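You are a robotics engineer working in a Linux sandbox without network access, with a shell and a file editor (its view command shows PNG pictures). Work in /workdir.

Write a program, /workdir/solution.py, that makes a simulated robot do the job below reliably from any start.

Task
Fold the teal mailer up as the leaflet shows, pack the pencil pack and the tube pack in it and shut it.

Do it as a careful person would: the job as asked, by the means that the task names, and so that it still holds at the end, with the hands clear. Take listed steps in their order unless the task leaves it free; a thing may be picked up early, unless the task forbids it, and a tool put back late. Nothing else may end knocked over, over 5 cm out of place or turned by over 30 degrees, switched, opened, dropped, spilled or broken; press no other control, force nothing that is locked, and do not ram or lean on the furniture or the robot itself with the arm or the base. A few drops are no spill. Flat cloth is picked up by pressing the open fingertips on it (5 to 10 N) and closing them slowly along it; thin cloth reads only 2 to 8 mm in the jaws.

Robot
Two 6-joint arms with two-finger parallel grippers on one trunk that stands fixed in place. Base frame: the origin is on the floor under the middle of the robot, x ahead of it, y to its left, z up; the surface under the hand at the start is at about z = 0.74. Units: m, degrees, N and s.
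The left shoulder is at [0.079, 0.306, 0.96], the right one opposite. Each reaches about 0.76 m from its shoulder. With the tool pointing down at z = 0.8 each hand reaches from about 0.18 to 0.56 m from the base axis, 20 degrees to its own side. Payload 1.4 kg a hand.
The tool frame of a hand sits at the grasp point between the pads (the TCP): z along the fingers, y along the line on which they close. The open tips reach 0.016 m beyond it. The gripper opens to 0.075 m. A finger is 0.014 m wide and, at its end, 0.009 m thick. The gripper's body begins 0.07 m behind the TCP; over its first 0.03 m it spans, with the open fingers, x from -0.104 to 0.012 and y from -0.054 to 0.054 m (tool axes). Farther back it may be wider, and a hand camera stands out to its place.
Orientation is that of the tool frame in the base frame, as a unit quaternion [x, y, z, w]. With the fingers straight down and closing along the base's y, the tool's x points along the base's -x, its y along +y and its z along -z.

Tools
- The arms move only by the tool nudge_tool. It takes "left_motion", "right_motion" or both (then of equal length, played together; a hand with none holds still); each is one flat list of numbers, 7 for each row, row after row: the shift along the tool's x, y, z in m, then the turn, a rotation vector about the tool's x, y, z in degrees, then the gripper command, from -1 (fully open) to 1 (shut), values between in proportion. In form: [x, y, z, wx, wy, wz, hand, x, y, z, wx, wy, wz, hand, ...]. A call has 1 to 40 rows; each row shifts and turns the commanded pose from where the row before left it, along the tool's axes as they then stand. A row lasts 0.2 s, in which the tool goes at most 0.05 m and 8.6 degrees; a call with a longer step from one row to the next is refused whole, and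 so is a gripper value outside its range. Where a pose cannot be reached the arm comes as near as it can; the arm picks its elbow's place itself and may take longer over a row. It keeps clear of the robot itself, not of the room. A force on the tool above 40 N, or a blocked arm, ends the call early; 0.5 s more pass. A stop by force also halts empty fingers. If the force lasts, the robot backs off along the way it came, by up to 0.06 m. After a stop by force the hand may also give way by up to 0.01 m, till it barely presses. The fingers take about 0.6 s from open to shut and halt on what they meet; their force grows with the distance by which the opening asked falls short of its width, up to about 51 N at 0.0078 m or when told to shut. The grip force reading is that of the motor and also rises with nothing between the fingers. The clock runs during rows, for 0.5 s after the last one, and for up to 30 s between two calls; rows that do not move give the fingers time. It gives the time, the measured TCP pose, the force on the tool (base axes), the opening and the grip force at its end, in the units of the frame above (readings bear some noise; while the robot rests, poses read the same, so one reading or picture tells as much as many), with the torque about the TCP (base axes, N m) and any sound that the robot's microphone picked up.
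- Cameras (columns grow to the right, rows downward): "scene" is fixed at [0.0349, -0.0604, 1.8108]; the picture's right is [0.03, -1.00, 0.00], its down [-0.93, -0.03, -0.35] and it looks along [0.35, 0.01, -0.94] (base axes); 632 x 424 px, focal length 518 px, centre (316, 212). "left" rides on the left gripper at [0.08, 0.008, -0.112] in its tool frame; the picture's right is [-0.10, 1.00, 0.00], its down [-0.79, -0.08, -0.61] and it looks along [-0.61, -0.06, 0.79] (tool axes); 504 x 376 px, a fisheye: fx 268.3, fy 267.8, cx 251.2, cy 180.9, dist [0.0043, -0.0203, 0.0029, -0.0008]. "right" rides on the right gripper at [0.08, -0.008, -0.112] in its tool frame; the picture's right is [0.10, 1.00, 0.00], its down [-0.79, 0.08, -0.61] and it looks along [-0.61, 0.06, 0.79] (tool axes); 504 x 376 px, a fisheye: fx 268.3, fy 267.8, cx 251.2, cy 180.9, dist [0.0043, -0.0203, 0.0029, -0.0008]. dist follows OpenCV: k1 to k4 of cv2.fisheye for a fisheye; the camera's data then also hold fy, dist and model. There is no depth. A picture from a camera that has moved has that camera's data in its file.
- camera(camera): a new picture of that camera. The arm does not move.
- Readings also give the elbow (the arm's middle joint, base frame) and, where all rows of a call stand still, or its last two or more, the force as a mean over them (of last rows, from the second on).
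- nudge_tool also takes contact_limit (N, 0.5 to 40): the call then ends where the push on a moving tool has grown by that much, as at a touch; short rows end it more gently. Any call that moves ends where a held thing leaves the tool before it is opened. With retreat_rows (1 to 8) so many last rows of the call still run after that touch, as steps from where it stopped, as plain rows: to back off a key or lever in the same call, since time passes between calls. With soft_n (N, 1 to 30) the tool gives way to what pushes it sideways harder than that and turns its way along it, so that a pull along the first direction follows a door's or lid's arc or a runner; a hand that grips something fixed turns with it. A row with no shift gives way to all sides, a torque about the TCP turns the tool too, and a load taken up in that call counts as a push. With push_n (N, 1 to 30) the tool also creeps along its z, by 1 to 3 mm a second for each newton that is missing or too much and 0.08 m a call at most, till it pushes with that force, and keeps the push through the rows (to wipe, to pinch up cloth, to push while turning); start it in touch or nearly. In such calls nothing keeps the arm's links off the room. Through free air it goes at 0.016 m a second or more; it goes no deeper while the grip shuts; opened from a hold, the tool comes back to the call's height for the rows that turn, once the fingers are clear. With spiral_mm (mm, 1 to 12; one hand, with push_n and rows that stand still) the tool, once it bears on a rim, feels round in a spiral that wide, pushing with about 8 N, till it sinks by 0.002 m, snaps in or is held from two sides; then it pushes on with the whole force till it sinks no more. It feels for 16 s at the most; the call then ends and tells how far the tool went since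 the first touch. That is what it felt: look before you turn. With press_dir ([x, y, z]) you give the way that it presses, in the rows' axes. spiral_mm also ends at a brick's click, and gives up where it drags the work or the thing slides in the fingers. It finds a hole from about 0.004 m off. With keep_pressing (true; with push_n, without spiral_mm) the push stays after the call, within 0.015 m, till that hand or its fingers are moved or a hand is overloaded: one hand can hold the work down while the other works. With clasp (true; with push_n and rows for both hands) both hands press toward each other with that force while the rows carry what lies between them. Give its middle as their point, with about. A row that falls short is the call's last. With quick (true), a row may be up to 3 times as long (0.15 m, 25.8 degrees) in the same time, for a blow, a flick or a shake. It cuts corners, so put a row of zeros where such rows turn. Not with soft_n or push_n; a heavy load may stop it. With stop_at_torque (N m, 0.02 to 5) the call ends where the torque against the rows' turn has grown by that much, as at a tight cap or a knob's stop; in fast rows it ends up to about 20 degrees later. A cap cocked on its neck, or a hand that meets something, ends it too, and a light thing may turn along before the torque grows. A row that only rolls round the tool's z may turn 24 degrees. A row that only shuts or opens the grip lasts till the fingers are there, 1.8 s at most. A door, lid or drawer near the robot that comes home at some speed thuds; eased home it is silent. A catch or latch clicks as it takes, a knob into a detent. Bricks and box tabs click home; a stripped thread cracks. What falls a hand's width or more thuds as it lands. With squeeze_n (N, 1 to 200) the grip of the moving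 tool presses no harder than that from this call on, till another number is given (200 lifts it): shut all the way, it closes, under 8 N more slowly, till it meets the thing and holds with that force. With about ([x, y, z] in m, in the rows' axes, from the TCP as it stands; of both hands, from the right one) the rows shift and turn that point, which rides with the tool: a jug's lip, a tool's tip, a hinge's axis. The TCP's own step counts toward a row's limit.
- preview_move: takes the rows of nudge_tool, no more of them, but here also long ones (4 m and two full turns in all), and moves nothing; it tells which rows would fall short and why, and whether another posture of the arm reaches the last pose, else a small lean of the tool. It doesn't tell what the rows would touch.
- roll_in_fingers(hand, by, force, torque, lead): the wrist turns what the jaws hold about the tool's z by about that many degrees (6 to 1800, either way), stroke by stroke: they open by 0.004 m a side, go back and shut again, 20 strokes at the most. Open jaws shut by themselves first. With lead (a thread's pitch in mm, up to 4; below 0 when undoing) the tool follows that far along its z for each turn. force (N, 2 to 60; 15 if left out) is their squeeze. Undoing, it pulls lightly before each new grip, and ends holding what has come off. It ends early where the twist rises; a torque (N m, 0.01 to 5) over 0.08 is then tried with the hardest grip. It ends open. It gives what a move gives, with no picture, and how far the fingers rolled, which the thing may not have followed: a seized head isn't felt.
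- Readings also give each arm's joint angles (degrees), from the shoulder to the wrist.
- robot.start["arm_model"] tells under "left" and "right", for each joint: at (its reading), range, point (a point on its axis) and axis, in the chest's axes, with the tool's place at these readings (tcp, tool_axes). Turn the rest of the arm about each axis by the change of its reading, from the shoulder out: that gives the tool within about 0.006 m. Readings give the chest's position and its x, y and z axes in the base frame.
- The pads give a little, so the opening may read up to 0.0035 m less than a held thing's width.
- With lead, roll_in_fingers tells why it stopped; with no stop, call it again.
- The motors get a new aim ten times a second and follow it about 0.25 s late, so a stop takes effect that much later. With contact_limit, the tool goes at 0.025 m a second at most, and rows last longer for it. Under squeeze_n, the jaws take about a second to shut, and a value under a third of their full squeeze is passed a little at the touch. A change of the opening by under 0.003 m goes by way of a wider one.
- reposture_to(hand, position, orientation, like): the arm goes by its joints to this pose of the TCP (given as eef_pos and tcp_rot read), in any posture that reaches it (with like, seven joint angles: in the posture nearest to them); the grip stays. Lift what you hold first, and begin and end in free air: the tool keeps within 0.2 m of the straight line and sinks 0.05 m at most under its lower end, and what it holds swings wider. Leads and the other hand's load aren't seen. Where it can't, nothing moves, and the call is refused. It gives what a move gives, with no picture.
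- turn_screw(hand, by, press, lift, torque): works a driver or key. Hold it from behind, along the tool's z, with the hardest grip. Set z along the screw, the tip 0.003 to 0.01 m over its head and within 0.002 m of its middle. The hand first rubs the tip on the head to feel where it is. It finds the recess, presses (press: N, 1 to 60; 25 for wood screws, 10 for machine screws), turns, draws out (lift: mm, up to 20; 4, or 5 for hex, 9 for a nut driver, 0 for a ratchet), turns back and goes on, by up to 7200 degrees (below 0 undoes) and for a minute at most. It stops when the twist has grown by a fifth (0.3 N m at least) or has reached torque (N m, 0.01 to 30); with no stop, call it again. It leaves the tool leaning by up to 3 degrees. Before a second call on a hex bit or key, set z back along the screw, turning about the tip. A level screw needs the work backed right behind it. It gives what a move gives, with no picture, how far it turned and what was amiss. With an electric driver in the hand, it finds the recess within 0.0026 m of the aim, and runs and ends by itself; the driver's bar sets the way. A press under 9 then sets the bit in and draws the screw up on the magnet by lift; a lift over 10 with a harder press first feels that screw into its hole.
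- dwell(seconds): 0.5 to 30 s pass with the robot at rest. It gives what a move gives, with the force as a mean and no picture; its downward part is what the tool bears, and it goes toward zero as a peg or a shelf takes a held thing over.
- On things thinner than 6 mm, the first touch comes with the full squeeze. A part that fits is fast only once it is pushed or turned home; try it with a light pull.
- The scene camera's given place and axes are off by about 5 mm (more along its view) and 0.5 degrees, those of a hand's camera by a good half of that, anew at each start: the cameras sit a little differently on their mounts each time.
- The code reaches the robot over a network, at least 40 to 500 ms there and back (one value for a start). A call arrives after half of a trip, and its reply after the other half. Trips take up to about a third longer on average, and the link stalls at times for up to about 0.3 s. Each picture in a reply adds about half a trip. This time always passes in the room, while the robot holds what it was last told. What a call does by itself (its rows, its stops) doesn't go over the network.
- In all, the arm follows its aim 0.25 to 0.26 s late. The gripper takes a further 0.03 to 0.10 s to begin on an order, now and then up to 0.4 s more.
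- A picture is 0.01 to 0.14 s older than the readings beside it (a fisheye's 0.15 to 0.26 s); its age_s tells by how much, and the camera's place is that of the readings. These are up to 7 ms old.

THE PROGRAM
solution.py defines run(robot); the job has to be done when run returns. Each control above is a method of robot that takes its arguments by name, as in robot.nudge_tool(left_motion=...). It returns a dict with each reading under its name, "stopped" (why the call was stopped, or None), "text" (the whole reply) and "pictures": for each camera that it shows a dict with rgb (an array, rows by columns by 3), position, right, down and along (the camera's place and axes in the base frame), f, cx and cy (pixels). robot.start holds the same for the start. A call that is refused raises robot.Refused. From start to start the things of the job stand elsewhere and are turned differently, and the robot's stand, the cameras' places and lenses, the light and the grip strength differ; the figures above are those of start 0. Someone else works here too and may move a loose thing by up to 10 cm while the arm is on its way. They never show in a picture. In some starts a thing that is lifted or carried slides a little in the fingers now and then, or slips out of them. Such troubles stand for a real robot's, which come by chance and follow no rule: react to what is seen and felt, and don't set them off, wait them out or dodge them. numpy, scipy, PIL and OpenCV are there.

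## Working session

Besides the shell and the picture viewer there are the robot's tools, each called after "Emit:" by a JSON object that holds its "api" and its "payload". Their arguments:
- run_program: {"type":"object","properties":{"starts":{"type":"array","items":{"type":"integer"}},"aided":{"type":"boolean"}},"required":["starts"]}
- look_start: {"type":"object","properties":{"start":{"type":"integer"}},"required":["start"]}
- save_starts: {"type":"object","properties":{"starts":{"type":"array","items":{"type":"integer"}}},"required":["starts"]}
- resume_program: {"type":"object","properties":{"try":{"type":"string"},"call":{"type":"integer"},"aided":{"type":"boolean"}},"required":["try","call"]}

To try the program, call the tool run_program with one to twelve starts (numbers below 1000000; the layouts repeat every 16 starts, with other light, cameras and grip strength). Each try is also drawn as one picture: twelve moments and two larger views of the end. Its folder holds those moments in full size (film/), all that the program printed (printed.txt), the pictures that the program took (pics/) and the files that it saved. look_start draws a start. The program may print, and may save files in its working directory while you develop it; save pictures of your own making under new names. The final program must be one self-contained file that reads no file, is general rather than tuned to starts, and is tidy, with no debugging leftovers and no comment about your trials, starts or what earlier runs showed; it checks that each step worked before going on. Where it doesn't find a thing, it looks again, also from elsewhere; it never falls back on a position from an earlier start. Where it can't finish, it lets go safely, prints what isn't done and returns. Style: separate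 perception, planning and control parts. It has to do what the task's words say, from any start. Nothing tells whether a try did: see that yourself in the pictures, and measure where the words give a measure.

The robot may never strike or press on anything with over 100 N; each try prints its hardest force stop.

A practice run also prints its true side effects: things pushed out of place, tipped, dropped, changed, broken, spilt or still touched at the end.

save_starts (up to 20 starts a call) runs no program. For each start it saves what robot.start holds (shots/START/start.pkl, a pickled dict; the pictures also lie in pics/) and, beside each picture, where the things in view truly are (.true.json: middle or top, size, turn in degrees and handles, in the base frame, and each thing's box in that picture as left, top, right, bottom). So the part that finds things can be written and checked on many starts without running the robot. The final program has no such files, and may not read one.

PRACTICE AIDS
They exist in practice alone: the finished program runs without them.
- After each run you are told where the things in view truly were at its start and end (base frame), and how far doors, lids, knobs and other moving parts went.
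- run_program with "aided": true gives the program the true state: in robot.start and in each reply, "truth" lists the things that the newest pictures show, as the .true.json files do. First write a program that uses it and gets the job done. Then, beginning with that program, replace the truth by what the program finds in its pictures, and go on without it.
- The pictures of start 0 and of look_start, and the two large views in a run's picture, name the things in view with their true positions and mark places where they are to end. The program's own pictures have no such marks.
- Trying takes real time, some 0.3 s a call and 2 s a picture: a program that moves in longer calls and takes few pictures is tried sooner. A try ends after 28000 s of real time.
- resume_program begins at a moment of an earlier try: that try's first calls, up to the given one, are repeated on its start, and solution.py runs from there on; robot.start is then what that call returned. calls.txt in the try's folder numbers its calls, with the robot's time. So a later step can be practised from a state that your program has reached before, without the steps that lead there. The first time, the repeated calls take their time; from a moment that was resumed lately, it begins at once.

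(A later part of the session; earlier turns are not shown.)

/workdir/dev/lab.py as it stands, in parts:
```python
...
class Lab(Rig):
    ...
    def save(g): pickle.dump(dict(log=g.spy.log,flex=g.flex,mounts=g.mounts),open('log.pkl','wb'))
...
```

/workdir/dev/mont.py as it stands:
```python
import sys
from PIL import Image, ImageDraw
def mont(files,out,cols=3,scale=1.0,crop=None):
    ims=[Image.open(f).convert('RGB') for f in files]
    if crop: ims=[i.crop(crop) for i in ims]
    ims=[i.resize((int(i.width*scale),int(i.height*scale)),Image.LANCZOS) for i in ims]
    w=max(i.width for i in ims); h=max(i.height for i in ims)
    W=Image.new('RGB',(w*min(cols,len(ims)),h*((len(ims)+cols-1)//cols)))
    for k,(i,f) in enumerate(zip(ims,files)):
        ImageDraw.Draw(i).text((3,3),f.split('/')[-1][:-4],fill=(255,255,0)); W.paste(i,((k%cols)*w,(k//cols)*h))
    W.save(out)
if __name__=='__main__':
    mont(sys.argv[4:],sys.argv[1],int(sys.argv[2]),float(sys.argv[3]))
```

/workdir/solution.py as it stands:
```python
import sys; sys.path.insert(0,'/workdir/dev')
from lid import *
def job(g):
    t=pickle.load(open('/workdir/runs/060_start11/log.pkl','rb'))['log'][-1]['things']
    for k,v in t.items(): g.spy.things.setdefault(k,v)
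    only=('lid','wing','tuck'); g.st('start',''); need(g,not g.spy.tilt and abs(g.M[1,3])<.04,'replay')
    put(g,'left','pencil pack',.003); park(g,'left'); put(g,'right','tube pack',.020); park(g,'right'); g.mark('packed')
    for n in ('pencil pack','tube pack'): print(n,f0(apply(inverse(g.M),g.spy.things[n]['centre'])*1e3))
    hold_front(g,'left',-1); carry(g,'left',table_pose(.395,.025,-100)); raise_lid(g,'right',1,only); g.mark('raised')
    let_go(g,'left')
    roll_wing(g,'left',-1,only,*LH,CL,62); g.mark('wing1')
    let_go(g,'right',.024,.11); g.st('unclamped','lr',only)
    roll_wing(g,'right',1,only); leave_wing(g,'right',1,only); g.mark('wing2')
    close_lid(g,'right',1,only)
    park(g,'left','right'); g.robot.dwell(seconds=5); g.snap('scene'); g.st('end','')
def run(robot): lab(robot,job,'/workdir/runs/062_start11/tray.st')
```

```bash
cd /workdir; for n in 044 046 047 048 049 050 058; do echo "--- $n"; cat runs/${n}_start11/solution.py; done; for n in 044 046 047 050; do echo "--- $n"; cut -c1-190 runs/${n}_start11/printed.txt; done; sed -n 1,12p dev/ops.py; sed -n 58,105p dev/ops.py
```

```text
--- 044
import sys; sys.path.insert(0,'/workdir/dev')
from ops2 import *
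def job(g):
    s=Section('front','right',-1,.06,-15)
    s.M,s.t,s.r=table_pose(.42,-.096,-115),57,.04
    M1=table_pose(.36,-.10,-175)
    bend(g,s,90); bend(g,s,90,M1,up=.002,N=0); bend(g,s,128); bend(g,s,74); unclamp(g,s); g.mark('a')
    s=Section('front','right',-1,-.03,0); regrip(g,s,g.spy.ang['front'],depth=.015)
    bend(g,s,154); bend(g,s,88)
    M2=table_pose(.38,-.03,-180)
    bend(g,s,88,M2,up=.002,N=0); unclamp(g,s); park(g,'right'); g.look('scene'); g.mark('front')
    s=best_pinch(g.M,'tuck',('right',)); pinch2(g,s,amax=48); g.mark('tuck')
def run(robot): lab(robot,job,'/workdir/runs/040_start11/clamped.st')
--- 046
import sys; sys.path.insert(0,'/workdir/dev')
from ops2 import *
def paths(s,M):
    pull=[chain(s,M,t,t,max(57,t),.033,T=4) for t in (5,15,30,45,60,70,80)]+[chain(s,M,t,t,max(48,t),.033,T=2) for t in (65,52,42)]
    deep=[chain(s,M,42,44,46,.033,op=.04),chain(s,M,42,44,44,-.024,op=.04)]
    fold=[chain(s,M,t,44+(t-42)*.2,44+(t-42)*.2,-.024,N=max(0,(t-100)/12)) for t in range(50,156,15)]
    back=[chain(s,M,t,44+(t-88)*.33,44+(t-88)*.33,-.024) for t in (140,125,110,98,88)]
    return pull,deep,fold,back
def plan(M):
    def sc(sg,a,b):
        s=Section('back','right',sg,a,b); t=Section('tuck','right',sg,a,b)
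        return min(wease('right',w) for w in sum(paths(s,M),[])+[t.way(M,.07,.006,38,.026,beta=b),t.way(M,.07,.07,38,.026,beta=b),chain(s,M,88,44,44,.07)])
    ss=max((sc(sg,a,b),sg,a,b) for sg in (1,-1) for a in (0,) for b in (-10,0,10))
    print(ss); return Section('back','right',*ss[1:]),Section('tuck','right',*ss[1:])
def job(g):
    M=g.M; s,t=plan(M)
    H=lambda N,up,p=[.02,-.020,.003]: hold_way(M,p,-EY,EX,28,N,up,0)
    g.move({'left':g.arms['left'].swing(H(0,.10))+[H(0,.04)]}); g.look('left'); M=g.M
    g.move({'left':H(1,.002)},shift=.008); g.move({'left':H(20,0)}); g.st('hold','l')
    clamp(g,t,g.spy.ang['tuck']); g.mark('held'); M=g.M
    pull,deep,fold,back=paths(s,M)
    g.move({'right':pull[:4]}); g.st('45','r'); g.move({'right':pull[4:7]}); g.st('80','r'); g.move({'right':pull[7:]}); g.st('42','r')
    g.move({'right':deep[0]},hold=2); g.st('open','r'); g.move({'right':deep[1]},shift=.015); g.st('in','r'); g.move({'right':chain(s,M,42,44,44,-.024)},hold=3); g.st('deep','r'); g.snap('right'); g.mark('deep')
    for k in (0,2,4,6): g.move({'right':fold[k:k+2]},shift=.015); g.st('fold','r')
    g.snap('scene')
    g.move({'right':back},shift=.015); g.st('back','r')
    g.move({'right':chain(s,M,88,44,44,-.024,op=.05)},hold=2); g.st('open','r'); g.move({'right':chain(s,M,88,44,44,.07,op=.05)},shift=.02); g.st('out','r')
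    g.move({'left':[H(0,0),H(0,.03),H(0,.1)]},shift=.02); g.st('up'); park(g,'left','right'); g.look('scene'); g.mark('walls')
def run(robot): lab(robot,job,'/workdir/runs/044_start11/tuck.st')
if __name__=='__main__': plan(table_pose(.381,-.034,-180))
--- 047
import sys; sys.path.insert(0,'/workdir/dev')
from ops2 import *
def paths(s,M):
    pull=[chain(s,M,t,t,max(57,t),.033,T=4) for t in (5,15,30,45,60,70,80)]+[chain(s,M,t,t,max(48,t),.033,T=2) for t in (65,52,42)]
    deep=[chain(s,M,42,44,46,.033,op=.04),chain(s,M,42,44,44,-.024,op=.04)]
    fold=[chain(s,M,t,44+(t-42)*.2,44+(t-42)*.2,-.024,N=max(0,(t-100)/12)) for t in range(50,156,15)]
    back=[chain(s,M,t,44+(t-88)*.33,44+(t-88)*.33,-.024) for t in (140,125,110,98,88)]
    return pull,deep,fold,back
def plan(M):
    def sc(sg,a,b):
        s=Section('back','right',sg,a,b); t=Section('tuck','right',sg,a,b)
        return min(wease('right',w) for w in sum(paths(s,M),[])+[t.way(M,.07,.006,38,.026,beta=b),t.way(M,.07,.07,38,.026,beta=b),chain(s,M,88,44,44,.07)])
    ss=max((sc(sg,a,b),sg,a,b) for sg in (1,-1) for a in (0,) for b in (-10,0,10))
    print(ss); return Section('back','right',*ss[1:]),Section('tuck','right',*ss[1:])
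def job(g):
    M=g.M; s,t=plan(M); H=lambda N,up,p=[.02,-.020,.003]: hold_way(M,p,-EY,EX,28,N,up,0)
    P=lambda th,F,op=0.,d=-.024: chain(s,M,th,44+(th-42)*.22,44+(th-42)*.22,d,op,T=-F)
    g.move({'right':[P(t,0) for t in (55,70,85,100)]+[P(115,2),P(130,4),P(142,5)]},shift=.015); g.st('fold','r')
    for th,F in ((150,8),(158,12),(165,16),(170,22),(172,28)):
        g.move({'right':P(th,F)},hold=2); g.st('push %d'%F,'r')
    g.snap('scene')
    g.move({'right':[P(160,10),P(145,4),P(130,0),P(115,0),P(100,0),P(92,0)]},shift=.015); g.st('back','r')
    g.move({'right':P(92,0,.07)},hold=2); g.st('open','r'); g.move({'right':P(92,0,.07,.07)},shift=.02); g.st('out','r')
    g.move({'left':[H(0,0),H(0,.03),H(0,.1)]},shift=.02); g.st('up'); park(g,'left','right'); g.look('scene'); g.mark('walls')
def run(robot): lab(robot,job,'/workdir/runs/046_start11/deep.st')
--- 048
import sys; sys.path.insert(0,'/workdir/dev')
from clear import *
MC=table_pose(.40,0,-90)
H=lambda M,N,up: hold_way(M,[-.045,0,.003],-EX,-EY,35,N,up)
def job(g):
    s=Section('front','right',-1,-.03,0); regrip(g,s,g.spy.ang['front'],depth=.022)
    bend(g,s,92,MC,up=.002,N=0); unclamp(g,s); park(g,'right'); M=g.M
    g.move({'left':g.arms['left'].swing(H(M,0,.11))+[H(M,0,.05)]}); g.look('left'); M=g.M
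    g.move({'left':H(M,1,.002)},shift=.008); g.move({'left':H(M,16,0)}); g.st('hold','l'); g.mark('canon')
    for wall in ('back','front'):
        K=EARS[wall]; W=lambda k: Way(M@ear_key(wall,*k),0)
        g.move({'right':g.arms['right'].swing(W(K[0]))}); g.look('right'); M=g.M
        for k in K[1:]: g.move({'right':W(k)},shift=.012); g.st('%s %d'%(wall,k[0]),'r',('back','front','lid','wing'))
        g.snap('scene'); k=K[-2]
        g.move({'right':[W(k),W(K[-3]),W((70,45,*K[-3][2:])),W((70,60,*K[-3][2:5],70))]},shift=.015); g.st('off','r')
    g.mark('ears')
def run(robot): lab(robot,job,'/workdir/runs/047_start11/walls.st')
if __name__=='__main__':
    base={'front':80,'back':88,'lid':-42,'tuck':11,'back ear+':-43,'back ear-':-43}
    print(wease('left',H(MC,16,0)),wease('left',H(MC,0,.11)))
    s=Section('front','right',-1,-.03,0); print([round(ease('right',s.held(between(table_pose(.381,-.038,180),MC,k/6),92,r).T)) for k in range(7) for r in (.036,.09)])
    for wall in EARS:
        for k in EARS[wall]:
            base[wall+' ear+']=max(base.get(wall+' ear+',0),k[0]); T=ear_key(wall,*k); print(wall,k,'%.0f'%ease('right',MC@T),show(gaps(T,0,cloud(base))))
        base[wall+' ear+']=88
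--- 049
import sys; sys.path.insert(0,'/workdir/dev')
from clear import *
MC=table_pose(.40,0,-90)
H=lambda M,N,up: hold_way(M,[-.045,0,.003],-EX,-EY,35,N,up)
def job(g):
    s=Section('front','right',-1,-.03,0); regrip(g,s,g.spy.ang['front'],depth=.022)
    bend(g,s,92,MC,up=.002,N=0); unclamp(g,s); park(g,'right'); M=g.M
    g.move({'left':g.route('left',H(M,0,.11))+[H(M,0,.05)]}); g.look('left'); M=g.M
    g.move({'left':H(M,1,.002)},shift=.008); g.move({'left':H(M,16,0)}); g.st('hold','l'); g.mark('canon')
    for wall in ('back','front'):
        K=EARS[wall]; W=lambda k: Way(M@ear_key(wall,*k),0)
        g.move({'right':g.route('right',W(K[0]))}); g.look('right'); M=g.M
        for k in K[1:]: g.move({'right':W(k)},shift=.012); g.st('%s %d'%(wall,k[0]),'r',('back','front','lid','wing'))
        g.snap('scene'); k=K[-2]
        g.move({'right':[W(k),W(K[-3]),W((70,45,*K[-3][2:])),W((70,60,*K[-3][2:5],70))]},shift=.015); g.st('off','r')
    g.mark('ears')
def run(robot): lab(robot,job,'/workdir/runs/047_start11/walls.st')
if __name__=='__main__':
    base={'front':80,'back':88,'lid':-42,'tuck':11,'back ear+':-43,'back ear-':-43}
    print(wease('left',H(MC,16,0)),wease('left',H(MC,0,.11)))
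    s=Section('front','right',-1,-.03,0); print([round(ease('right',s.held(between(table_pose(.381,-.038,180),MC,k/6),92,r).T)) for k in range(7) for r in (.036,.09)])
    for wall in EARS:
        for k in EARS[wall]:
            base[wall+' ear+']=max(base.get(wall+' ear+',0),k[0]); T=ear_key(wall,*k); print(wall,k,'%.0f'%ease('right',MC@T),show(gaps(T,0,cloud(base))))
        base[wall+' ear+']=88
--- 050
import sys; sys.path.insert(0,'/workdir/dev')
from clear import *
MC=table_pose(.40,0,-90)
def hold(M,op,N=0,low=3.5,up=0): return Way(shifted(M@front_hold(58,25,-1,low),UP*up),op,-UP*N)
def job(g):
    s=Section('front','right',-1,-.03,0); regrip(g,s,g.spy.ang['front'],depth=.022)
    bend(g,s,90,MC,up=.001,N=0); g.move({'right':s.held(MC,90,s.r,op=.035)},hold=1); M=g.M
    g.move({'right':[hold(M,.035,0,20),hold(M,.035,0,7)]},shift=.012); g.st('astride','r')
    g.move({'right':hold(M,0,0,6)},hold=3); g.move({'right':hold(M,0,10)}); g.st('hold','r'); g.mark('canon')
    for wall in ('back','front'): ear_stroke(g,'left',wall,-1)
    g.snap('scene'); g.mark('ears')
def run(robot): lab(robot,job,'/workdir/runs/047_start11/walls.st')
--- 058
import sys; sys.path.insert(0,'/workdir/dev')
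from clear import *
def job(g):
    s=-1; h,o='left','right'; only=('ear-','outer-','top-','inner-','back')
    for wall in ('front','back'): ear_stroke3(g,h,wall,s,('ear-','back','lid'))
    g.mark('folded'); restand(g,h,s,only); g.mark('ears')
    roll_side(g,h,s,only); g.mark('side')
def run(robot): lab(robot,job,'/workdir/runs/050_start11/canon.st')
--- 044
17 bend 90 lean 2 t33 [429 -94 -114] front=86 |R[-54 -52 44] e[2 6 2] F[3 -2 3] w2 g51
18 bend 90 lean 1 t37 [364 -105 -173] front=88 |R[-57 -49 45] e[1 6 1] F[-2 1 1] w2 g51
19 bend 128 lean -38 t40 [362 -97 -175] front=127 |R[-56 -22 34] e[1 2 1] F[-1 -0 4] w2 g51
20 bend 74 lean 16 t43 [362 -97 -175] front=74 |R[-56 -61 43] e[2 -2 3] F[2 2 2] w2 g51
21 opened t44 [362 -97 -175] front=65 |R[-56 -61 41] e[2 -2 1] F[1 1 1] w30 g0
22 off t46 [362 -97 -175] front=65 |R[-57 -74 87] e[1 -0 -1] F[0 0 -1] w30 g0
MARK a 22
   look right 156 0.94 local [0 0 -0] [-0.1  0.1 -0. ]
25 clamped t52 [363 -103 -174] front=86 |R[30 -54 48] e[0 6 3] F[-0 -0 0] w2 g51
26 bend 154 lean -66 t57 [364 -92 -175]tilt4 back=4 front=142 front ear+=-10 front ear-=-10 outer+=-2 |R[32 -11 32] e[-1 -3 12] F[1 2 7] w3 g51
27 bend 88 lean 1 t61 [363 -92 -175] front=89 front ear+=-2 front ear-=-2 outer+=-2 |R[32 -52 47] e[1 -4 3] F[1 0 3] w2 g50
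28 bend 88 lean 2 t62 [381 -33 -180] front=87 front ear+=-2 front ear-=-2 outer+=-2 |R[34 -54 48] e[3 2 1] F[4 2 1] w2 g50
29 opened t64 [381 -33 -180] front=78 front ear+=-2 front ear-=-2 outer+=-2 |R[32 -57 42] e[1 -1 -2] F[-0 1 0] w30 g0
30 off t65 [381 -33 -180] front=78 front ear+=-2 front ear-=-2 outer+=-2 |R[32 -59 94] e[1 -1 -0] F[2 2 -1] w30 g0
   look scene 390 0.91 local [0 0 0] [0. 0. 0.]
MARK front 32
pinch tuck right [1. 0. 0.] [0.035 0.209 0.   ] margin 39
   look right 150 0.85 local [1 3 -0] [ 0.2 -0.3 -0. ]
36 touch t77 [381 -33 -180] front=78 front ear+=-2* front ear-=-2* outer+=-2 |R[38 184 3] e[3 1 -0] F[0 -0 3] w74 g0
37 press lean 0.8 t79 [381 -33 -180] front=78 front ear+=-2* front ear-=-2* outer+=-2 |R[39 187 -1] e[4 3 -3] F[0 -2 30] w74 g0
38 squeeze lean 0.9 t81 [380 -34 -180] front=78 front ear+=-2* front ear-=-2* outer+=-2 |R[38 188 -2] e[4 2 -1] F[1 -3 31] w70 g11
39 lift lean -46.8 t84 [380 -34 -180] front=78 front ear+=-2* front ear-=-2* outer+=-2 tuck=69 |R[38 180 -7] e[4 -9 -5] F[3 -1 27] w55 g8
41 open t89 [381 -34 -180] front=78 front ear+=-2* front ear-=-2* outer+=-2 tuck=32 |R[36 184 81] e[1 -1 1] F[-2 -1 -1] w75 g0
MARK tuck 41
--- 046
(31.157623457588805, 1, 0, -10)
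   look left 208 0.73 local [2 0 -0] [-0.   0.3 -0.1]
45 hold t99 [382 -34 180] front=69 front ear+=-2 front ear-=-2 tuck=32 |L[26 -35 -7] e[5 -13 -10] F[-3 -1 22] w0 g33
   look right 205 0.77 local [1 4 1] [ 0.2 -0.2  0.2]
48 under t106 [382 -34 180] front=68 front ear+=-2 front ear-=-2 tuck=32 |R[1 249 5] e[1 -1 -1] F[-1 0 -0] w36 g0
49 clamped t108 [382 -34 180] front=68 front ear+=-2 front ear-=-2 lid=3 tuck=58 |R[1 222 33] e[1 -3 2] F[-1 2 1] w2 g46
MARK held 49
50 45 t110 [381 -35 180]tilt6 back=26 front=74 front ear+=-2 front ear-=-2 lid=9 tuck=17 |R[-1 186 137] e[0 6 -3] F[-0 -1 -4] w2 g46
51 80 t112 [381 -35 179]tilt4 back=64 front=71 front ear+=-2 front ear-=-2 lid=9 tuck=6 |R[-1 94 190] e[1 10 1] F[1 3 -1] w2 g46
52 42 t114 [381 -36 180]tilt2 back=37 front=69 front ear+=-2 front ear-=-2 tuck=9 |R[-1 192 127] e[0 3 -4] F[1 -1 -1] w2 g47
53 open t115 [381 -36 180] back=32 front=67 front ear+=-2 front ear-=-2 lid=2 tuck=22 |R[2 188 128] e[3 1 -5] F[2 -1 -0] w40 g0
54 in t117 [381 -36 180] back=34 front=67 front ear+=-2 front ear-=-2 lid=2 tuck=23 |R[1 146 89] e[2 -1 -3] F[1 1 0] w40 g0
55 deep t119 [381 -36 180] back=39 front=67 front ear+=-2 front ear-=-2 lid=4 |R[1 145 89] e[2 -2 -4] F[-1 2 2] w2 g52
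MARK deep 56
57 fold t120 [381 -36 179] back=49 front=67 front ear+=-2 front ear-=-2 lid=2 |R[-1 130 104] e[2 6 -7] F[2 3 -2] w2 g51
58 fold t122 [381 -36 179] back=64 front=67 front ear+=-2 front ear-=-2 lid=-4 |R[-1 107 119] e[2 19 -2] F[-1 8 5] w2 g52
59 fold t123 [381 -36 179] back=105 front=67 front ear+=-2 front ear-=-2 lid=-42 |R[-0 63 123] e[2 10 8] F[7 5 10] w2 g51
60 fold t125 [381 -36 180] back=140 back ear+=-10 front=67 front ear+=-2 front ear-=-2 lid=-73 |R[0 30 105] e[1 3 10] F[6 4 11] w2 g51
62 back t128 [381 -36 180] back=85 front=67 front ear+=-2 front ear-=-2 lid=-41 |R[-0 106 110] e[1 0 -1] F[1 1 2] w2 g52
63 open t130 [381 -36 180] back=80 front=67 front ear+=-2 front ear-=-2 lid=-39 tuck=11 |R[0 107 110] e[1 1 -2] F[-1 1 1] w50 g0
64 out t131 [381 -36 180] back=67 front=67 front ear+=-2 front ear-=-2 lid=-32 tuck=12 |R[-0 172 177] e[1 -1 -0] F[0 -0 -1] w50 g0
65 up t134 [381 -37 180] back=66 front=67 front ear+=-2 front ear-=-2 lid=-32 tuck=12 |L[19 -26 99] e[-0 -3 -4] F[0 -0 -2] w0 g33 |R[-1 171 177] e[0 -1 -0] F[-0 -1 -1] w50 g0
   look scene 411 0.93 local [0 0 0] [0. 0. 0.]
MARK walls 67
--- 047
(31.225270419552036, 1, 0, -10)
57 fold t122 [381 -37 179] back=135 front=66 front ear+=-2 front ear-=-2 lid=-68 |R[0 35 110] e[1 -2 4] F[4 4 7] w2 g50
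58 push 8 t124 [381 -37 179] back=140 back ear+=-11 front=66 front ear+=-2 front ear-=-2 lid=-72 |R[0 29 106] e[1 -1 5] F[4 4 10] w2 g51
59 push 12 t125 [381 -37 179] back=147 back ear+=-28 back ear-=-28 front=66 front ear+=-2 front ear-=-2 lid=-77 |R[1 22 100] e[1 -2 6] F[5 4 14] w2 g50
60 push 16 t126 [381 -37 179] back=160 back ear+=-72 back ear-=-72 front=66 front ear+=-2 front ear-=-2 lid=-88 |R[1 16 89] e[2 -4 1] F[4 4 16] w2 g52
61 push 22 t128 [381 -37 179] back=162 back ear+=-79 back ear-=-79 front=66 front ear+=-2 front ear-=-2 lid=-90 |R[1 14 87] e[2 -3 3] F[2 7 26] w2 g51
62 push 28 t129 [381 -37 179] back=162 back ear+=-79 back ear-=-79 front=66 front ear+=-2 front ear-=-2 lid=-90 |R[3 14 82] e[4 -2 1] F[2 10 31] w2 g51
64 back t133 [381 -37 179] back=90 back ear+=-43 back ear-=-79* front=66 front ear+=-2 front ear-=-2 lid=-35 |R[-2 91 120] e[-0 -2 -1] F[-1 -1 -0] w2 g51
65 open t135 [381 -37 179] back=89 back ear+=-43 back ear-=-79* front=66 front ear+=-2 front ear-=-2 lid=-42 tuck=11 |R[-2 92 121] e[-0 -1 -1] F[-1 -0 0] w70 g0
66 out t136 [381 -37 179] back=89 back ear+=-43 back ear-=-43 front=66 front ear+=-2 front ear-=-2 lid=-42 tuck=11 |R[-1 146 198] e[1 -0 -0] F[1 -1 -1] w70 g0
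67 up t140 [381 -38 180] back=88 back ear+=-43 back ear-=-43 front=66 front ear+=-2 front ear-=-2 lid=-42 tuck=11 |L[20 -23 101] e[-0 -2 -2] F[-1 -0 -2] w0 g34 |R[1 145 199] e[1 -0 0] F[0 0 
   look scene 390 0.90 local [0 0 0] [0. 0. 0.]
MARK walls 69
--- 050
   look right 170 0.81 local [1 -1 0] [-0.1 -0.1  0.1]
72 clamped t154 [382 -37 -180]tilt1 back=84 back ear+=-42 back ear-=-42 front=87 front ear+=-2 front ear-=-2 lid=-44 tuck=11* |R[31 -52 36] e[0 -0 -1] F[-2 -1 1] w2 g51
73 bend 90 lean 1 t160 [403 5 -91]tilt2 back=84 back ear+=-42 back ear-=-42 front=88 front ear+=-2 front ear-=-2 lid=-44 tuck=11* |R[34 -51 38] e[-2 3 -0] F[-1 1 -1] w2 g51
75 astride t163 [403 5 -91] back=83 back ear+=-42 back ear-=-42 front=78 front ear+=-2 front ear-=-2 lid=-44 tuck=11* |R[59 -54 7] e[1 -2 -3] F[0 -1 1] w36 g0
77 hold t166 [401 6 -91] back=82 back ear+=-42 back ear-=-42 front=89 front ear+=-2 front ear-=-2 lid=-45 tuck=11* |R[60 -50 5] e[1 -0 -1] F[-2 -0 12] w2 g51
MARK canon 77
   look left 196 0.86 local [2 -4 2] [ 0.5  0.1 -0.1]
80 at t172 [401 5 -91] back=85 back ear+=-42 back ear-=-44 front=90 front ear+=-2 front ear-=-2* lid=-45* |L[-106 97 17] e[-5 4 -3] F[-1 4 -2] w0 g34
81 mid t175 [401 6 -90] back=91 back ear+=-42 back ear-=47 front=90 front ear+=-2 front ear-=-2 lid=-45* |L[-108 37 19] e[-0 5 -1] F[-1 4 -1] w0 g34
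82 back 100 t176 [401 6 -90] back=93 back ear+=-42 back ear-=92 front=90 front ear+=-2 front ear-=-2 lid=-45* |L[-89 29 21] e[-1 8 1] F[-0 2 -1] w0 g34
83 back 135 t177 [402 5 -91] back=93 back ear+=-42 back ear-=123 front=90 front ear+=-1 front ear-=-2 lid=-45* |L[-76 30 21] e[-6 8 1] F[-2 2 0] w0 g33
84 back 160 t178 [404 3 -93] back=89 back ear+=-42 back ear-=128 front=90 front ear+=0 front ear-=-2 lid=-45* |L[-74 32 19] e[-12 6 -2] F[-3 -0 0] w0 g34
85 off t181 [404 3 -92] back=86 back ear+=-42 back ear-=67 front=90 front ear+=0 front ear-=-2 lid=-45* |L[-125 5 76] e[-1 1 -0] F[-0 1 -1] w0 g33
   look left 214 0.89 local [-0 -3 -1] [ 0.1  0.2 -0.3]
88 at t186 [404 4 -92] back=86 back ear+=-42 back ear-=67 front=90 front ear+=0 front ear-=-2 lid=-45* |L[-116 -79 19] e[-0 -1 -1] F[-1 -1 1] w0 g33
89 mid t188 [404 3 -92] back=86 back ear+=-42 back ear-=67 front=90 front ear+=0 front ear-=51 lid=-45* |L[-107 -38 20] e[2 -9 -0] F[-1 -3 1] w0 g34
90 front 100 t189 [404 3 -92] back=86 back ear+=-42 back ear-=67 front=90 front ear+=0 front ear-=96 lid=-45* |L[-89 -29 20] e[1 -10 0] F[-1 -2 -0] w0 g34
91 front 135 t190 [404 3 -92] back=84 back ear+=-42 back ear-=71 front=90 front ear+=0 front ear-=126 lid=-45* |L[-72 -29 19] e[-2 -6 0] F[-2 -1 1] w0 g34
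92 front 165 t191 [404 3 -92] back=84 back ear+=-42 back ear-=82 front=90 front ear+=0 front ear-=155 lid=-45* |L[-64 -39 17] e[-6 -6 -1] F[-3 -2 1] w0 g33
93 off t194 [404 3 -92] back=80 back ear+=-42 back ear-=67 front=90 front ear+=0 front ear-=79 lid=-45* |L[-122 -10 74] e[-1 -1 -1] F[1 -2 -2] w0 g34
MARK ears 94
from lab import *
def lean_R(out,cam,lean):
    """closing axis along out; the hand's body leans toward out"""
    return turn(np.cross(UP,out),lean)@frame(-UP,np.asarray(cam,float))
def ysign(out,cam): return np.sign(frame(-UP,np.asarray(cam,float))[:,1]@out)
def toward_robot(M,axis):
    axis=np.asarray(axis,float); return axis*-np.sign((M[:3,:3]@axis)[0])
def here(g,h,M,point): return apply(inverse(M)@g.arms[h].pose,point)
def park(g,*hands,z=.93):
    g.move({h:g.route(h,Way(pose([.30,.36*SIDE[h],z],frame(-UP,-EX)))) for h in hands})
def goto(g,h,way,rise=0.):
    g.move({h:g.route(h,way)})
    def polar(s,r,a,lean,F=0,Fr=0): return s.at(r*cosd(a),r*sind(a),lean,(-F*sind(a)-Fr*cosd(a),F*cosd(a)-Fr*sind(a)))
    def now(s):
        d=here(s.g,s.h,s.g.M,s.pt)-s.hinge; return 'r%.0f a%.0f'%(np.hypot(d@s.out,d[2])*1e3,np.degrees(np.arctan2(d[2],d@s.out))%360)
def clear_of_body(T):
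    P=apply(T,[[0,0,.009],[.092,0,-.123],[-.05,0,-.09],[-.044,0,-.166]])
    d=np.hypot(np.maximum(P[:,0]-.153,0),np.maximum(P[:,2]-.86,0))-[.025,.025,.07,.08]
    return min(d.min(),np.hypot(T[0,3]-.06,abs(T[1,3])-.3)-.2)
GRIPS=np.array([(s*u,v,3) for s in (1,-1) for u,v in ((60,25),(60,-25),(55,-80),(55,80),(45,160),(40,232),(106,78),(106,-78),(117,28),(117,-28),(182,22),(182,-22),(100,170))])*MM
def drag_R(h,p):
    home=unit((KINEMATICS[h].shoulder-p)*[1,1,0]+[0,.15*SIDE[h],0]); return lean_R(home,np.cross(home,UP)*-SIDE[h],22)
def plan_drag(M,M1):
    n=12; path=[between(M,M1,k/n) for k in range(n+1)]; far={}
    for h in HANDS:
        for i,p in enumerate(GRIPS):
            R=drag_R(h,apply(M,p)); k=0
            for Mk in path:
                q=apply(Mk,p); T=pose(q-R[:,2]*TIP,R)
                if q[0]<.32 or KINEMATICS[h].margin(T)<12 or clear_of_body(T)<.025 or (k==0 and KINEMATICS[h].margin(shifted(T,UP*.08))<5): break
                k+=1
            far[h,i]=k
    best=None
    for i,a in enumerate(GRIPS):
        for j,b in enumerate(GRIPS):
            k=min(far['left',i],far['right',j]); d=np.array([apply(Mk,a)-apply(Mk,b) for Mk in path[:k]]).reshape(-1,3)
            ok=d[:,1]>.13; k=k if ok.all() else int(ok.argmin())
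            if k>1:
                sc=k+min(np.linalg.norm(a-b),.25)*3
                if best is None or sc>best[0]: best=(sc,path[k-1],a,b)
    return best
def drag2(g,M1,N=8):
    M=g.M; _,M2,a,b=plan_drag(M,M1); P={'left':a,'right':b}; R={h:drag_R(h,apply(M,P[h])) for h in HANDS}; I=np.eye(4); print('drag',a,b,yaw_of(M2))
    pt={h:np.array([0,FINGER*-np.sign(R[h][2,1]),TIP]) for h in HANDS}
    W=lambda h,Mk,w,F=(0,0,0): reach(I,apply(Mk,P[h])+UP*w,R[h],pt[h],0,F)
    g.move({h:g.route(h,W(h,M,.08))+[W(h,M,.03)] for h in HANDS})
    for h in HANDS: g.look(h)
    M=g.M
    g.move({h:[W(h,M,.004),W(h,M,0,-UP*N)] for h in HANDS},shift=.008); g.st('press')
    n=max(steps(M@pose(P[h]),M2@pose(P[h]),.018,40) for h in HANDS)
    for k in range(n+1):
        ways={}; A,B=between(M,M2,k/n),between(M,M2,min(k+1,n)/n)
        for h in HANDS:
            now=here(g,h,I,pt[h]); step=apply(B,P[h])-apply(A,P[h]); lag=(apply(A,P[h])-now)*[1,1,0]
            F=unit(apply(B,P[h])-apply(between(M,M2,min(k,n-1)/n),P[h]))*.4*N+200*lag
            ways[h]=reach(I,now+step,R[h],pt[h],0,F-UP*N)
            if k%2==0: print('      ',h[0],'lag',f0(lag*1e3),'F',f0(-g.arms[h].force),end='')
        g.move(ways,shift=.01)
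        if k%2==0: print('',f0([*g.M[:2,3]*1e3,yaw_of(g.M)]),f0([*B[:2,3]*1e3,yaw_of(B)]))
    g.move({h:lift_off(g,h,.06,.02) for h in HANDS},shift=.02); g.st('up')
```

```bash
cd /workdir; cat tmp/packs.py | head -30; ls shots shots/0 shots/0/pics; python - <<'EOF'
import json,glob
t=json.load(open(sorted(glob.glob('/workdir/shots/0/pics/*scene.true.json'))[0]))
print(type(t)); 
for x in (t if isinstance(t,list) else t.get('things',t)): print({k:v for k,v in x.items() if k in('name','centre','size','yaw','top')})
EOF
python dev/feas.py; ls tmp | tr '\n' ' '
```

```text
import sys,json,glob; sys.path.insert(0,'/workdir/dev')
from clear import *
for k in range(16):
    d=json.load(open(glob.glob(f'/workdir/shots/{k}/pics/*scene.true.json')[0]))
    things=d if isinstance(d,list) else d.get('things',d)
    out=[]
    for t in things:
        if 'pack' in t['name']:
            c=np.array(t['centre']); h='left' if c[1]>0 else 'right'; best=(-99,)
            for s in (1,-1):
                ax=np.array([cosd(t['yaw']),sind(t['yaw']),0])*s
                for b in (-40,-25,-10,0,10,25):
                    for cl in (0,-8,8):
                        R=turn(ax,cl)@frame(-UP,ax)@turn(EY,b); m=min(ease(h,pose(c+UP*z-R[:,2]*TIP,R)) for z in (0,.06))
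                        sc=min(m,15)-abs(cl)*.5-abs(b)*.05
                        if sc>best[0]: best=(sc,m,s,b,cl)
            M=table_pose(*LAY[k]); loc=apply(inverse(M),c)
            out.append('%s (%.3f %.3f %4.0f) size %s d%.2f m%.0f b%d cl%d |'%(t['name'][:4],*c[:2],t['yaw'],f0(np.array(t['size'])*1e3),np.linalg.norm(loc[:2]),best[1],best[3],best[4]))
    print(k,*out)
print(things[1])
shots:
0
1
10
11
12
13
14
15
2
3
4
5
6
7
8
9

shots/0:
pics
start.pkl

shots/0/pics:
000_left.json
000_left.png
000_left.true.json
000_right.json
000_right.png
000_right.true.json
000_scene.json
000_scene.png
000_scene.true.json
<class 'dict'>
{'name': 'teal mailer', 'centre': [0.343, -0.154, 0.741], 'size': [0.176, 0.103, 0.003], 'yaw': -101.0}
{'name': 'pencil pack', 'centre': [0.491, 0.234, 0.748], 'size': [0.1, 0.04, 0.017], 'yaw': 89.0}
{'name': 'teal mailer inside', 'top': [0.347, -0.155, 0.743], 'size': [0.132, 0.076], 'yaw': -101.0}
{'name': 'tube pack', 'centre': [0.56, -0.453, 0.748], 'size': [0.072, 0.038, 0.017], 'yaw': -72.0}
{'name': 'teal mailer right inner wall', 'centre': [0.307, -0.332, 0.741]}
{'name': 'teal mailer right wall top', 'centre': [0.313, -0.301, 0.741]}
{'name': 'teal mailer right outer wall', 'centre': [0.32, -0.269, 0.741]}
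{'name': 'teal mailer right front ear', 'centre': [0.244, -0.244, 0.741]}
{'name': 'teal mailer right back ear', 'centre': [0.399, -0.275, 0.741]}
{'name': 'teal mailer left inner wall', 'centre': [0.379, 0.024, 0.741]}
{'name': 'teal mailer right lid wing', 'centre': [0.48, -0.282, 0.741]}
0 (0.343, -0.154, -101) front 25/-4 tuck 13/-90 inner+ 44/37 inner- 28/50 back 37/-9 wing+ 0/39 wing- -30/-27
1 (0.432, 0.087, -90) front 6/4 tuck -90/-90 inner+ -12/50 inner- 33/36 back 18/-90 wing+ -90/-28 wing- -90/35
2 (0.414, 0, 67) front 21/-17 tuck -4/-15 inner+ 27/34 inner- 12/39 back 4/22 wing+ -1/41 wing- -25/-13
3 (0.352, 0, -92) front 12/-7 tuck -90/-90 inner+ 26/38 inner- 28/38 back 23/-90 wing+ -90/49 wing- -90/47
4 (0.532, -0.037, 60) front -22/-90 tuck 14/22 inner+ -61/-50 inner- -7/38 back -35/48 wing+ 28/33 wing- 24/24
5 (0.521, -0.236, 157) front 19/-12 tuck 35/35 inner+ 13/23 inner- -90/-90 back -1/45 wing+ 8/31 wing- 18/-90
6 (0.419, -0.023, -88) front -1/-1 tuck -90/-90 inner+ 25/39 inner- 13/45 back 3/-90 wing+ -90/27 wing- -90/17
7 (0.317, 0.066, -131) front 13/7 tuck 20/13 inner+ -25/-11 inner- 37/24 back 33/34 wing+ -5/24 wing- -58/10
8 (0.302, -0.113, -81) front -7/-17 tuck 16/-90 inner+ 43/32 inner- 25/22 back 4/-16 wing+ 9/37 wing- -39/48
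9 (0.497, 0.101, -133) front -59/32 tuck -90/-90 inner+ 25/34 inner- -26/-90 back -90/-50 wing+ -90/15 wing- -90/-90
10 (0.434, 0.147, -73) front 11/24 tuck -90/-90 inner+ -3/43 inner- 33/39 back 25/-90 wing+ -90/-90 wing- -90/44
11 (0.42, -0.096, -115) front 18/28 tuck -90/-90 inner+ 25/38 inner- -58/37 back 25/-8 wing+ -90/52 wing- -90/-49
12 (0.364, -0.069, -70) front 15/4 tuck -90/-90 inner+ 39/33 inner- 5/29 back 28/-29 wing+ -61/36 wing- -90/46
13 (0.47, -0.169, 135) front 20/1 tuck 28/24 inner+ 35/32 inner- -15/-90 back 3/38 wing+ 27/-6 wing- 38/0
14 (0.467, -0.059, 139) front -61/33 tuck 20/31 inner+ 26/33 inner- -26/-90 back -60/33 wing+ 33/-6 wing- 36/1
15 (0.437, -0.029, 108) front 8/-90 tuck -1/-16 inner+ 4/38 inner- 28/34 back -17/21 wing+ -25/4 wing- 13/41
a.png all0.png all1.png b.png blank.png body.pkl body.py body2.py body3.py calib.pkl calib2.pkl dp.py dp2.py dp3.py f.py leaf.png lid1.py lid2.py m.png m2.png o.py ortho.npy packs.py r.py t.py t1.py t_steer.py 
```

```bash
cd /workdir; python - <<'EOF'
import sys; sys.path.insert(0,'dev')
from mont import mont
import glob
from PIL import Image, ImageDraw
ims=[Image.open(glob.glob('shots/%d/pics/*scene.png'%k)[0]).convert('RGB').resize((395,265),Image.LANCZOS) for k in range(16)]
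W=Image.new('RGB',(395*4,265*4))
for k,i in enumerate(ims): ImageDraw.Draw(i).text((3,3),str(k),fill=(255,0,0)); W.paste(i,(k%4*395,k//4*265))
W.save('tmp/a.png')
EOF
```

```text
(no output)
```

View /workdir/tmp/a.png

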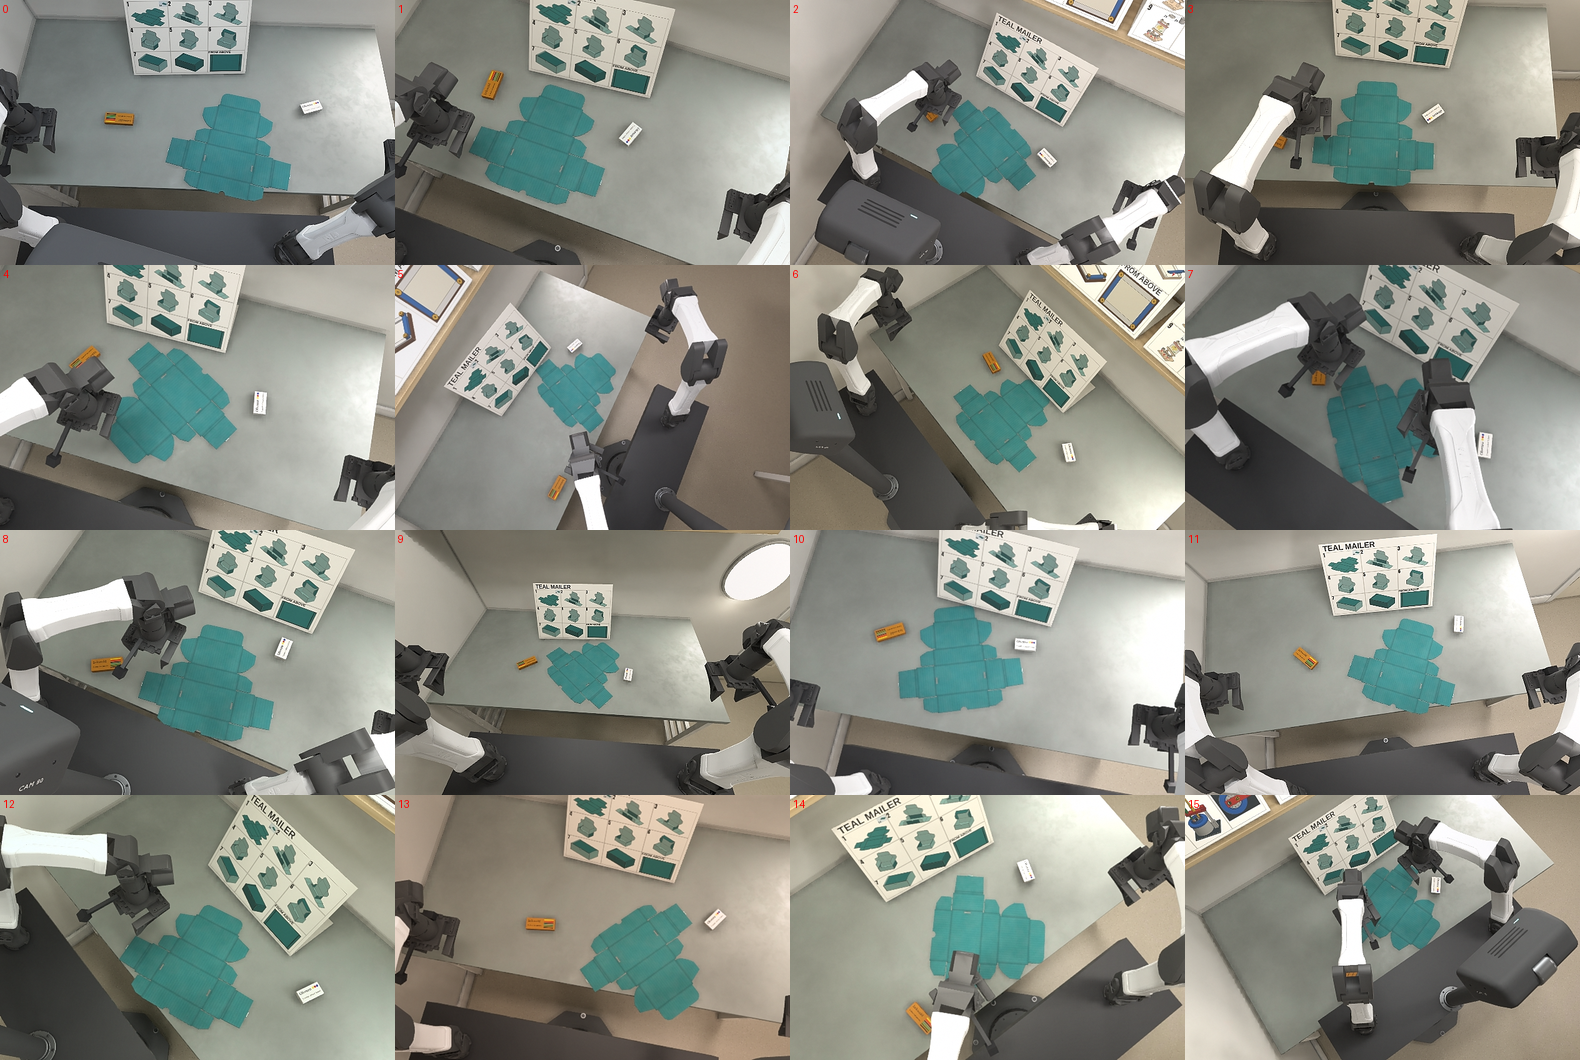

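```bash
cd /workdir; grep -l "drag" runs/*/solution.py; for n in 032 033; do for d in runs/${n}_*; do echo "--- $d"; cut -c1-170 $d/printed.txt | head -40; done; done; cat runs/040_start11/solution.py; cut -c1-200 runs/040_start11/printed.txt | head -20
```

```text
runs/006_start3/solution.py
runs/025_start3/solution.py
runs/026_start3/solution.py
runs/030_start3/solution.py
runs/032_start3/solution.py
runs/033_start3/solution.py
--- runs/032_start3
   look scene 320 0.98 local [0 0 0] [0. 0. 0.]
drag [-0.045  0.16   0.003] [0.182 0.022 0.003] 2.1666434047387388e-11
   look left 117 0.85 local [1 -0 0] [0.2 0.2 0.1]
   look right 164 0.92 local [-1 0 1] [-0.2 -0.1 -0.1]
5 press t10 [352 -3 -92]  |L[-47 157 0] e[-2 -3 -3] F[-3 -2 14] w0 |R[183 16 2] e[1 -6 -1] F[3 -3 15] w0
SETBACK stopped in row 6 (right hand): the force on the tool passed its limit at 40 N (the readings are from after the stop); the commanded pose is now the measured one
6 end t12 [356 1 -83]  |L[-42 168 16] e[0 0 0] F[-1 -2 1] w0 |R[175 29 13] e[0 0 0] F[1 0 -0] w0
--- runs/033_start3
   look scene 320 0.98 local [0 0 0] [0. 0. 0.]
drag [-0.045  0.16   0.003] [0.182 0.022 0.003] 2.1666434047387388e-11
   look left 115 0.86 local [1 -0 0] [0.2 0.2 0.1]
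   look right 165 0.92 local [-1 0 1] [-0.2 -0.  -0.1]
5 press t10 [352 -3 -92]  |L[-47 157 2] e[-2 -3 -1] F[-2 -0 11] w0 |R[183 17 2] e[1 -5 -1] F[3 -2 13] w0
       l lag [3 -2 0] F [0 -2 -11]       r lag [5 1 0] F [2 3 -13] [353 -2 -91] [355 -6 -86]
       l lag [-6 5 0] F [-1 3 -7]       r lag [11 4 -0] F [1 1 -2] [359 -2 -84] [360 -12 -74]
       l lag [-13 11 0] F [-4 3 -7]       r lag [15 8 -0] F [5 3 -8] [357 0 -79] [365 -19 -61]
       l lag [-20 18 0] F [-4 2 -9]       r lag [-2 2 -0] F [2 1 -6] [346 6 -78] [370 -25 -49]
       l lag [-27 20 0] F [-4 2 -9]       r lag [-8 -4 -0] F [4 3 -8] [328 10 -76] [375 -31 -37]
       l lag [-32 23 0] F [-4 1 -9]       r lag [-10 -8 -0] F [3 2 -9] [312 10 -74] [380 -37 -25]
       l lag [-35 20 0] F [-5 -0 -10]       r lag [-11 -7 -0] F [4 4 -10] [291 4 -72] [385 -44 -12]
       l lag [-35 18 0] F [-4 -0 -11]       r lag [-13 -9 -0] F [3 5 -11] [265 -10 -69] [390 -50 0]
22 up t31 [265 -11 -69]  |L[-57 145 81] e[-1 1 -1] F[1 1 -2] w0 |R[122 291 89] e[1 -4 -1] F[-0 3 -1] w0
drag [0.04  0.232 0.003] [0.182 0.022 0.003] -2.909387606883293e-11
   look left 73 0.97 local [0 1 0] [ 0.   0.2 -0.2]
   look right 155 0.89 local [-1 1 -0] [-0.1 -0.1  0. ]
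26 press t39 [265 -11 -69]  |L[34 228 1] e[-6 -4 -2] F[-3 -2 12] w0 |R[182 16 2] e[-0 -6 -1] F[1 -2 11] w0
       l lag [6 -4 0] F [3 -2 -12]       r lag [6 2 0] F [1 2 -11] [270 -9 -68] [273 -14 -64]
       l lag [1 -1 -0] F [0 1 -5]       r lag [13 4 -0] F [3 0 -2] [286 -10 -61] [290 -19 -55]
       l lag [-2 2 0] F [-0 2 -5]       r lag [7 7 -0] F [4 2 -6] [298 -10 -56] [307 -24 -46]
       l lag [-6 3 0] F [-2 3 -6]       r lag [12 9 -0] F [6 4 -8] [309 -9 -50] [323 -29 -37]
       l lag [-10 8 0] F [-1 4 -6]       r lag [15 11 -0] F [5 4 -6] [309 -6 -48] [340 -34 -28]
       l lag [-15 15 0] F [-4 3 -7]       r lag [16 11 -0] F [0 1 -1] [303 0 -46] [357 -40 -18]
       l lag [-21 18 0] F [-3 3 -9]       r lag [27 22 -0] F [7 8 -10] [297 2 -45] [373 -45 -9]
       l lag [-27 20 0] F [-5 2 -10]       r lag [20 14 -0] F [5 4 -5] [287 3 -44] [390 -50 -0]
43 up t60 [287 2 -44]  |L[14 231 80] e[1 -1 0] F[1 0 -1] w0 |R[222 151 94] e[-3 -0 1] F[0 4 -1] w0
drag [0.04  0.232 0.003] [ 0.117 -0.028  0.003] -1.1468077105257683e-11
   look left 76 0.97 local [0 -1 1] [-0.1  0.1 -0.2]
   look right 162 0.91 local [-0 -0 -1] [-0.  -0.3 -0.3]
47 press t67 [287 2 -44]  |L[37 230 1] e[-3 -2 -2] F[-1 -2 10] w0 |R[115 -35 1] e[-2 -7 -2] F[3 -3 13] w0
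       l lag [4 -1 0] F [2 1 -10]       r lag [6 4 0] F [0 4 -13] [291 2 -42] [298 -4 -39]
       l lag [0 2 0] F [-1 2 -6]       r lag [16 5 -0] F [3 0 -5] [309 -3 -35] [321 -15 -29]
       l lag [-7 5 0] F [-2 2 -6]       r lag [13 6 -0] F [4 1 -6] [323 -10 -30] [344 -27 -20]
       l lag [-14 7 0] F [-4 0 -9]       r lag [20 9 -0] F [2 2 -6] [335 -20 -25] [367 -38 -10]
       l lag [-21 10 0] F [-2 -1 -11]       r lag [15 11 -0] F [5 3 -5] [344 -29 -20] [390 -50 -0]
58 up t80 [345 -29 -20]  |L[36 227 82] e[1 -0 1] F[2 1 -0] w0 |R[155 -10 85] e[-4 -2 -3] F[2 2 -1] w0
MARK dragged 58
   look left 171 0.85 local [2 -2 1] [-0.   0.4  0.4]
63 touch t91 [345 -29 -20]  |L[-31 184 5] e[-4 -0 2] F[-3 -0 4] w75
import sys; sys.path.insert(0,'/workdir/dev')
from ops2 import *
def job(g):
    M=g.M; M1=table_pose(.40,-.15,-150); t0=g.spy.ang['front']
    s=best_clamp('front',[(M,35),(M,90)]+[(between(M,M1,k/6),90) for k in range(7)]+[(M1,t) for t in (35,120,155)],('right',),betas=(-15,0,15))
    clamp(g,s,t0); g.snap('right'); g.mark('clamped')
    bend(g,s,90); bend(g,s,90,M1,up=.002,N=0); bend(g,s,48)
    def test(): 
        g.move({s.h:s.held(s.M,s.t,s.r,op=.03)},hold=3); g.st('   free',s.h[0]); g.move({s.h:s.held(s.M,s.t,s.r)},hold=3)
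    test()
    bend(g,s,90,hold=25); bend(g,s,48); test()
    bend(g,s,125); bend(g,s,66); test()
    bend(g,s,155); g.snap('scene'); bend(g,s,85); test()
    bend(g,s,60); bend(g,s,80); test()
    bend(g,s,35); bend(g,s,60); test()
    bend(g,s,100); bend(g,s,65); test()
    bend(g,s,155); bend(g,s,85); unclamp(g,s); g.look('scene')
def run(robot): lab(robot,job,'/workdir/runs/037_start11/pinched.st')
clamp front right [ 1. -0. -0.] [-0.06   -0.0515  0.    ] -15 margin -3
   look right 151 0.89 local [-0 -2 0] [-0.3 -0.   0.1]
14 under t28 [420 -96 -115] front=21 |R[-56 -128 3] e[4 -25 -1] F[4 -12 14] w36 g0
15 clamped t31 [430 -95 -115]tilt2 back=2 front=55 |R[-55 -73 43] e[-0 5 6] F[0 0 1] w3 g33
MARK clamped 16
17 bend 90 lean 2 t33 [430 -94 -115] front=86 |R[-54 -53 44] e[0 6 3] F[3 -2 3] w2 g33
18 bend 90 lean 2 t34 [408 -149 -149] front=87 |R[-55 -50 46] e[-2 3 2] F[-3 0 2] w2 g33
19 bend 48 lean 43 t36 [406 -148 -150] front=46 |R[-55 -80 34] e[-1 -1 3] F[-1 0 0] w2 g33
20    free t38 [406 -148 -150] front=45 |R[-53 -80 32] e[1 -0 1] F[2 1 1] w31 g0
22 bend 90 lean 1 t47 [405 -148 -149] front=88 |R[-55 -48 43] e[1 3 2] F[-2 -0 2] w2 g51
23 bend 48 lean 43 t49 [405 -148 -150] front=47 |R[-53 -78 33] e[1 1 1] F[4 2 3] w2 g52
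24    free t50 [405 -148 -150] front=47 |R[-54 -79 33] e[1 0 2] F[2 1 0] w30 g0
26 bend 125 lean -34 t57 [403 -147 -150] front=123 |R[-54 -24 35] e[2 4 1] F[1 0 2] w2 g51
27 bend 66 lean 24 t61 [403 -146 -150] front=66 |R[-54 -67 40] e[1 -1 2] F[1 1 2] w2 g51
28    free t62 [403 -146 -150] front=63 |R[-54 -66 38] e[2 -1 -1] F[1 1 0] w30 g0
30 bend 155 lean -66 t70 [406 -143 -151]tilt11 back=11 front=143 front ear+=-10 front ear-=-10 |R[-53 -12 37] e[-2 1 19] F[2 1 7] w2 g51
32 bend 85 lean 6 t74 [402 -146 -150] front=84 front ear+=-3 front ear-=-3 |R[-54 -53 41] e[2 -1 -0] F[4 0 1] w2 g52
33    free t76 [402 -146 -150] front=78 front ear+=-3 front ear-=-3 |R[-54 -53 40] e[2 -1 -2] F[0 1 -0] w30 g0
35 bend 60 lean 30 t79 [402 -146 -150] front=60 front ear+=-3 front ear-=-2 |R[-54 -70 36] e[2 -1 -1] F[4 0 2] w2 g52
36 bend 80 lean 10 t81 [402 -145 -150] front=80 front ear+=-2 front ear-=-2 |R[-54 -55 41] e[2 0 -0] F[-3 -0 1] w2 g51
```

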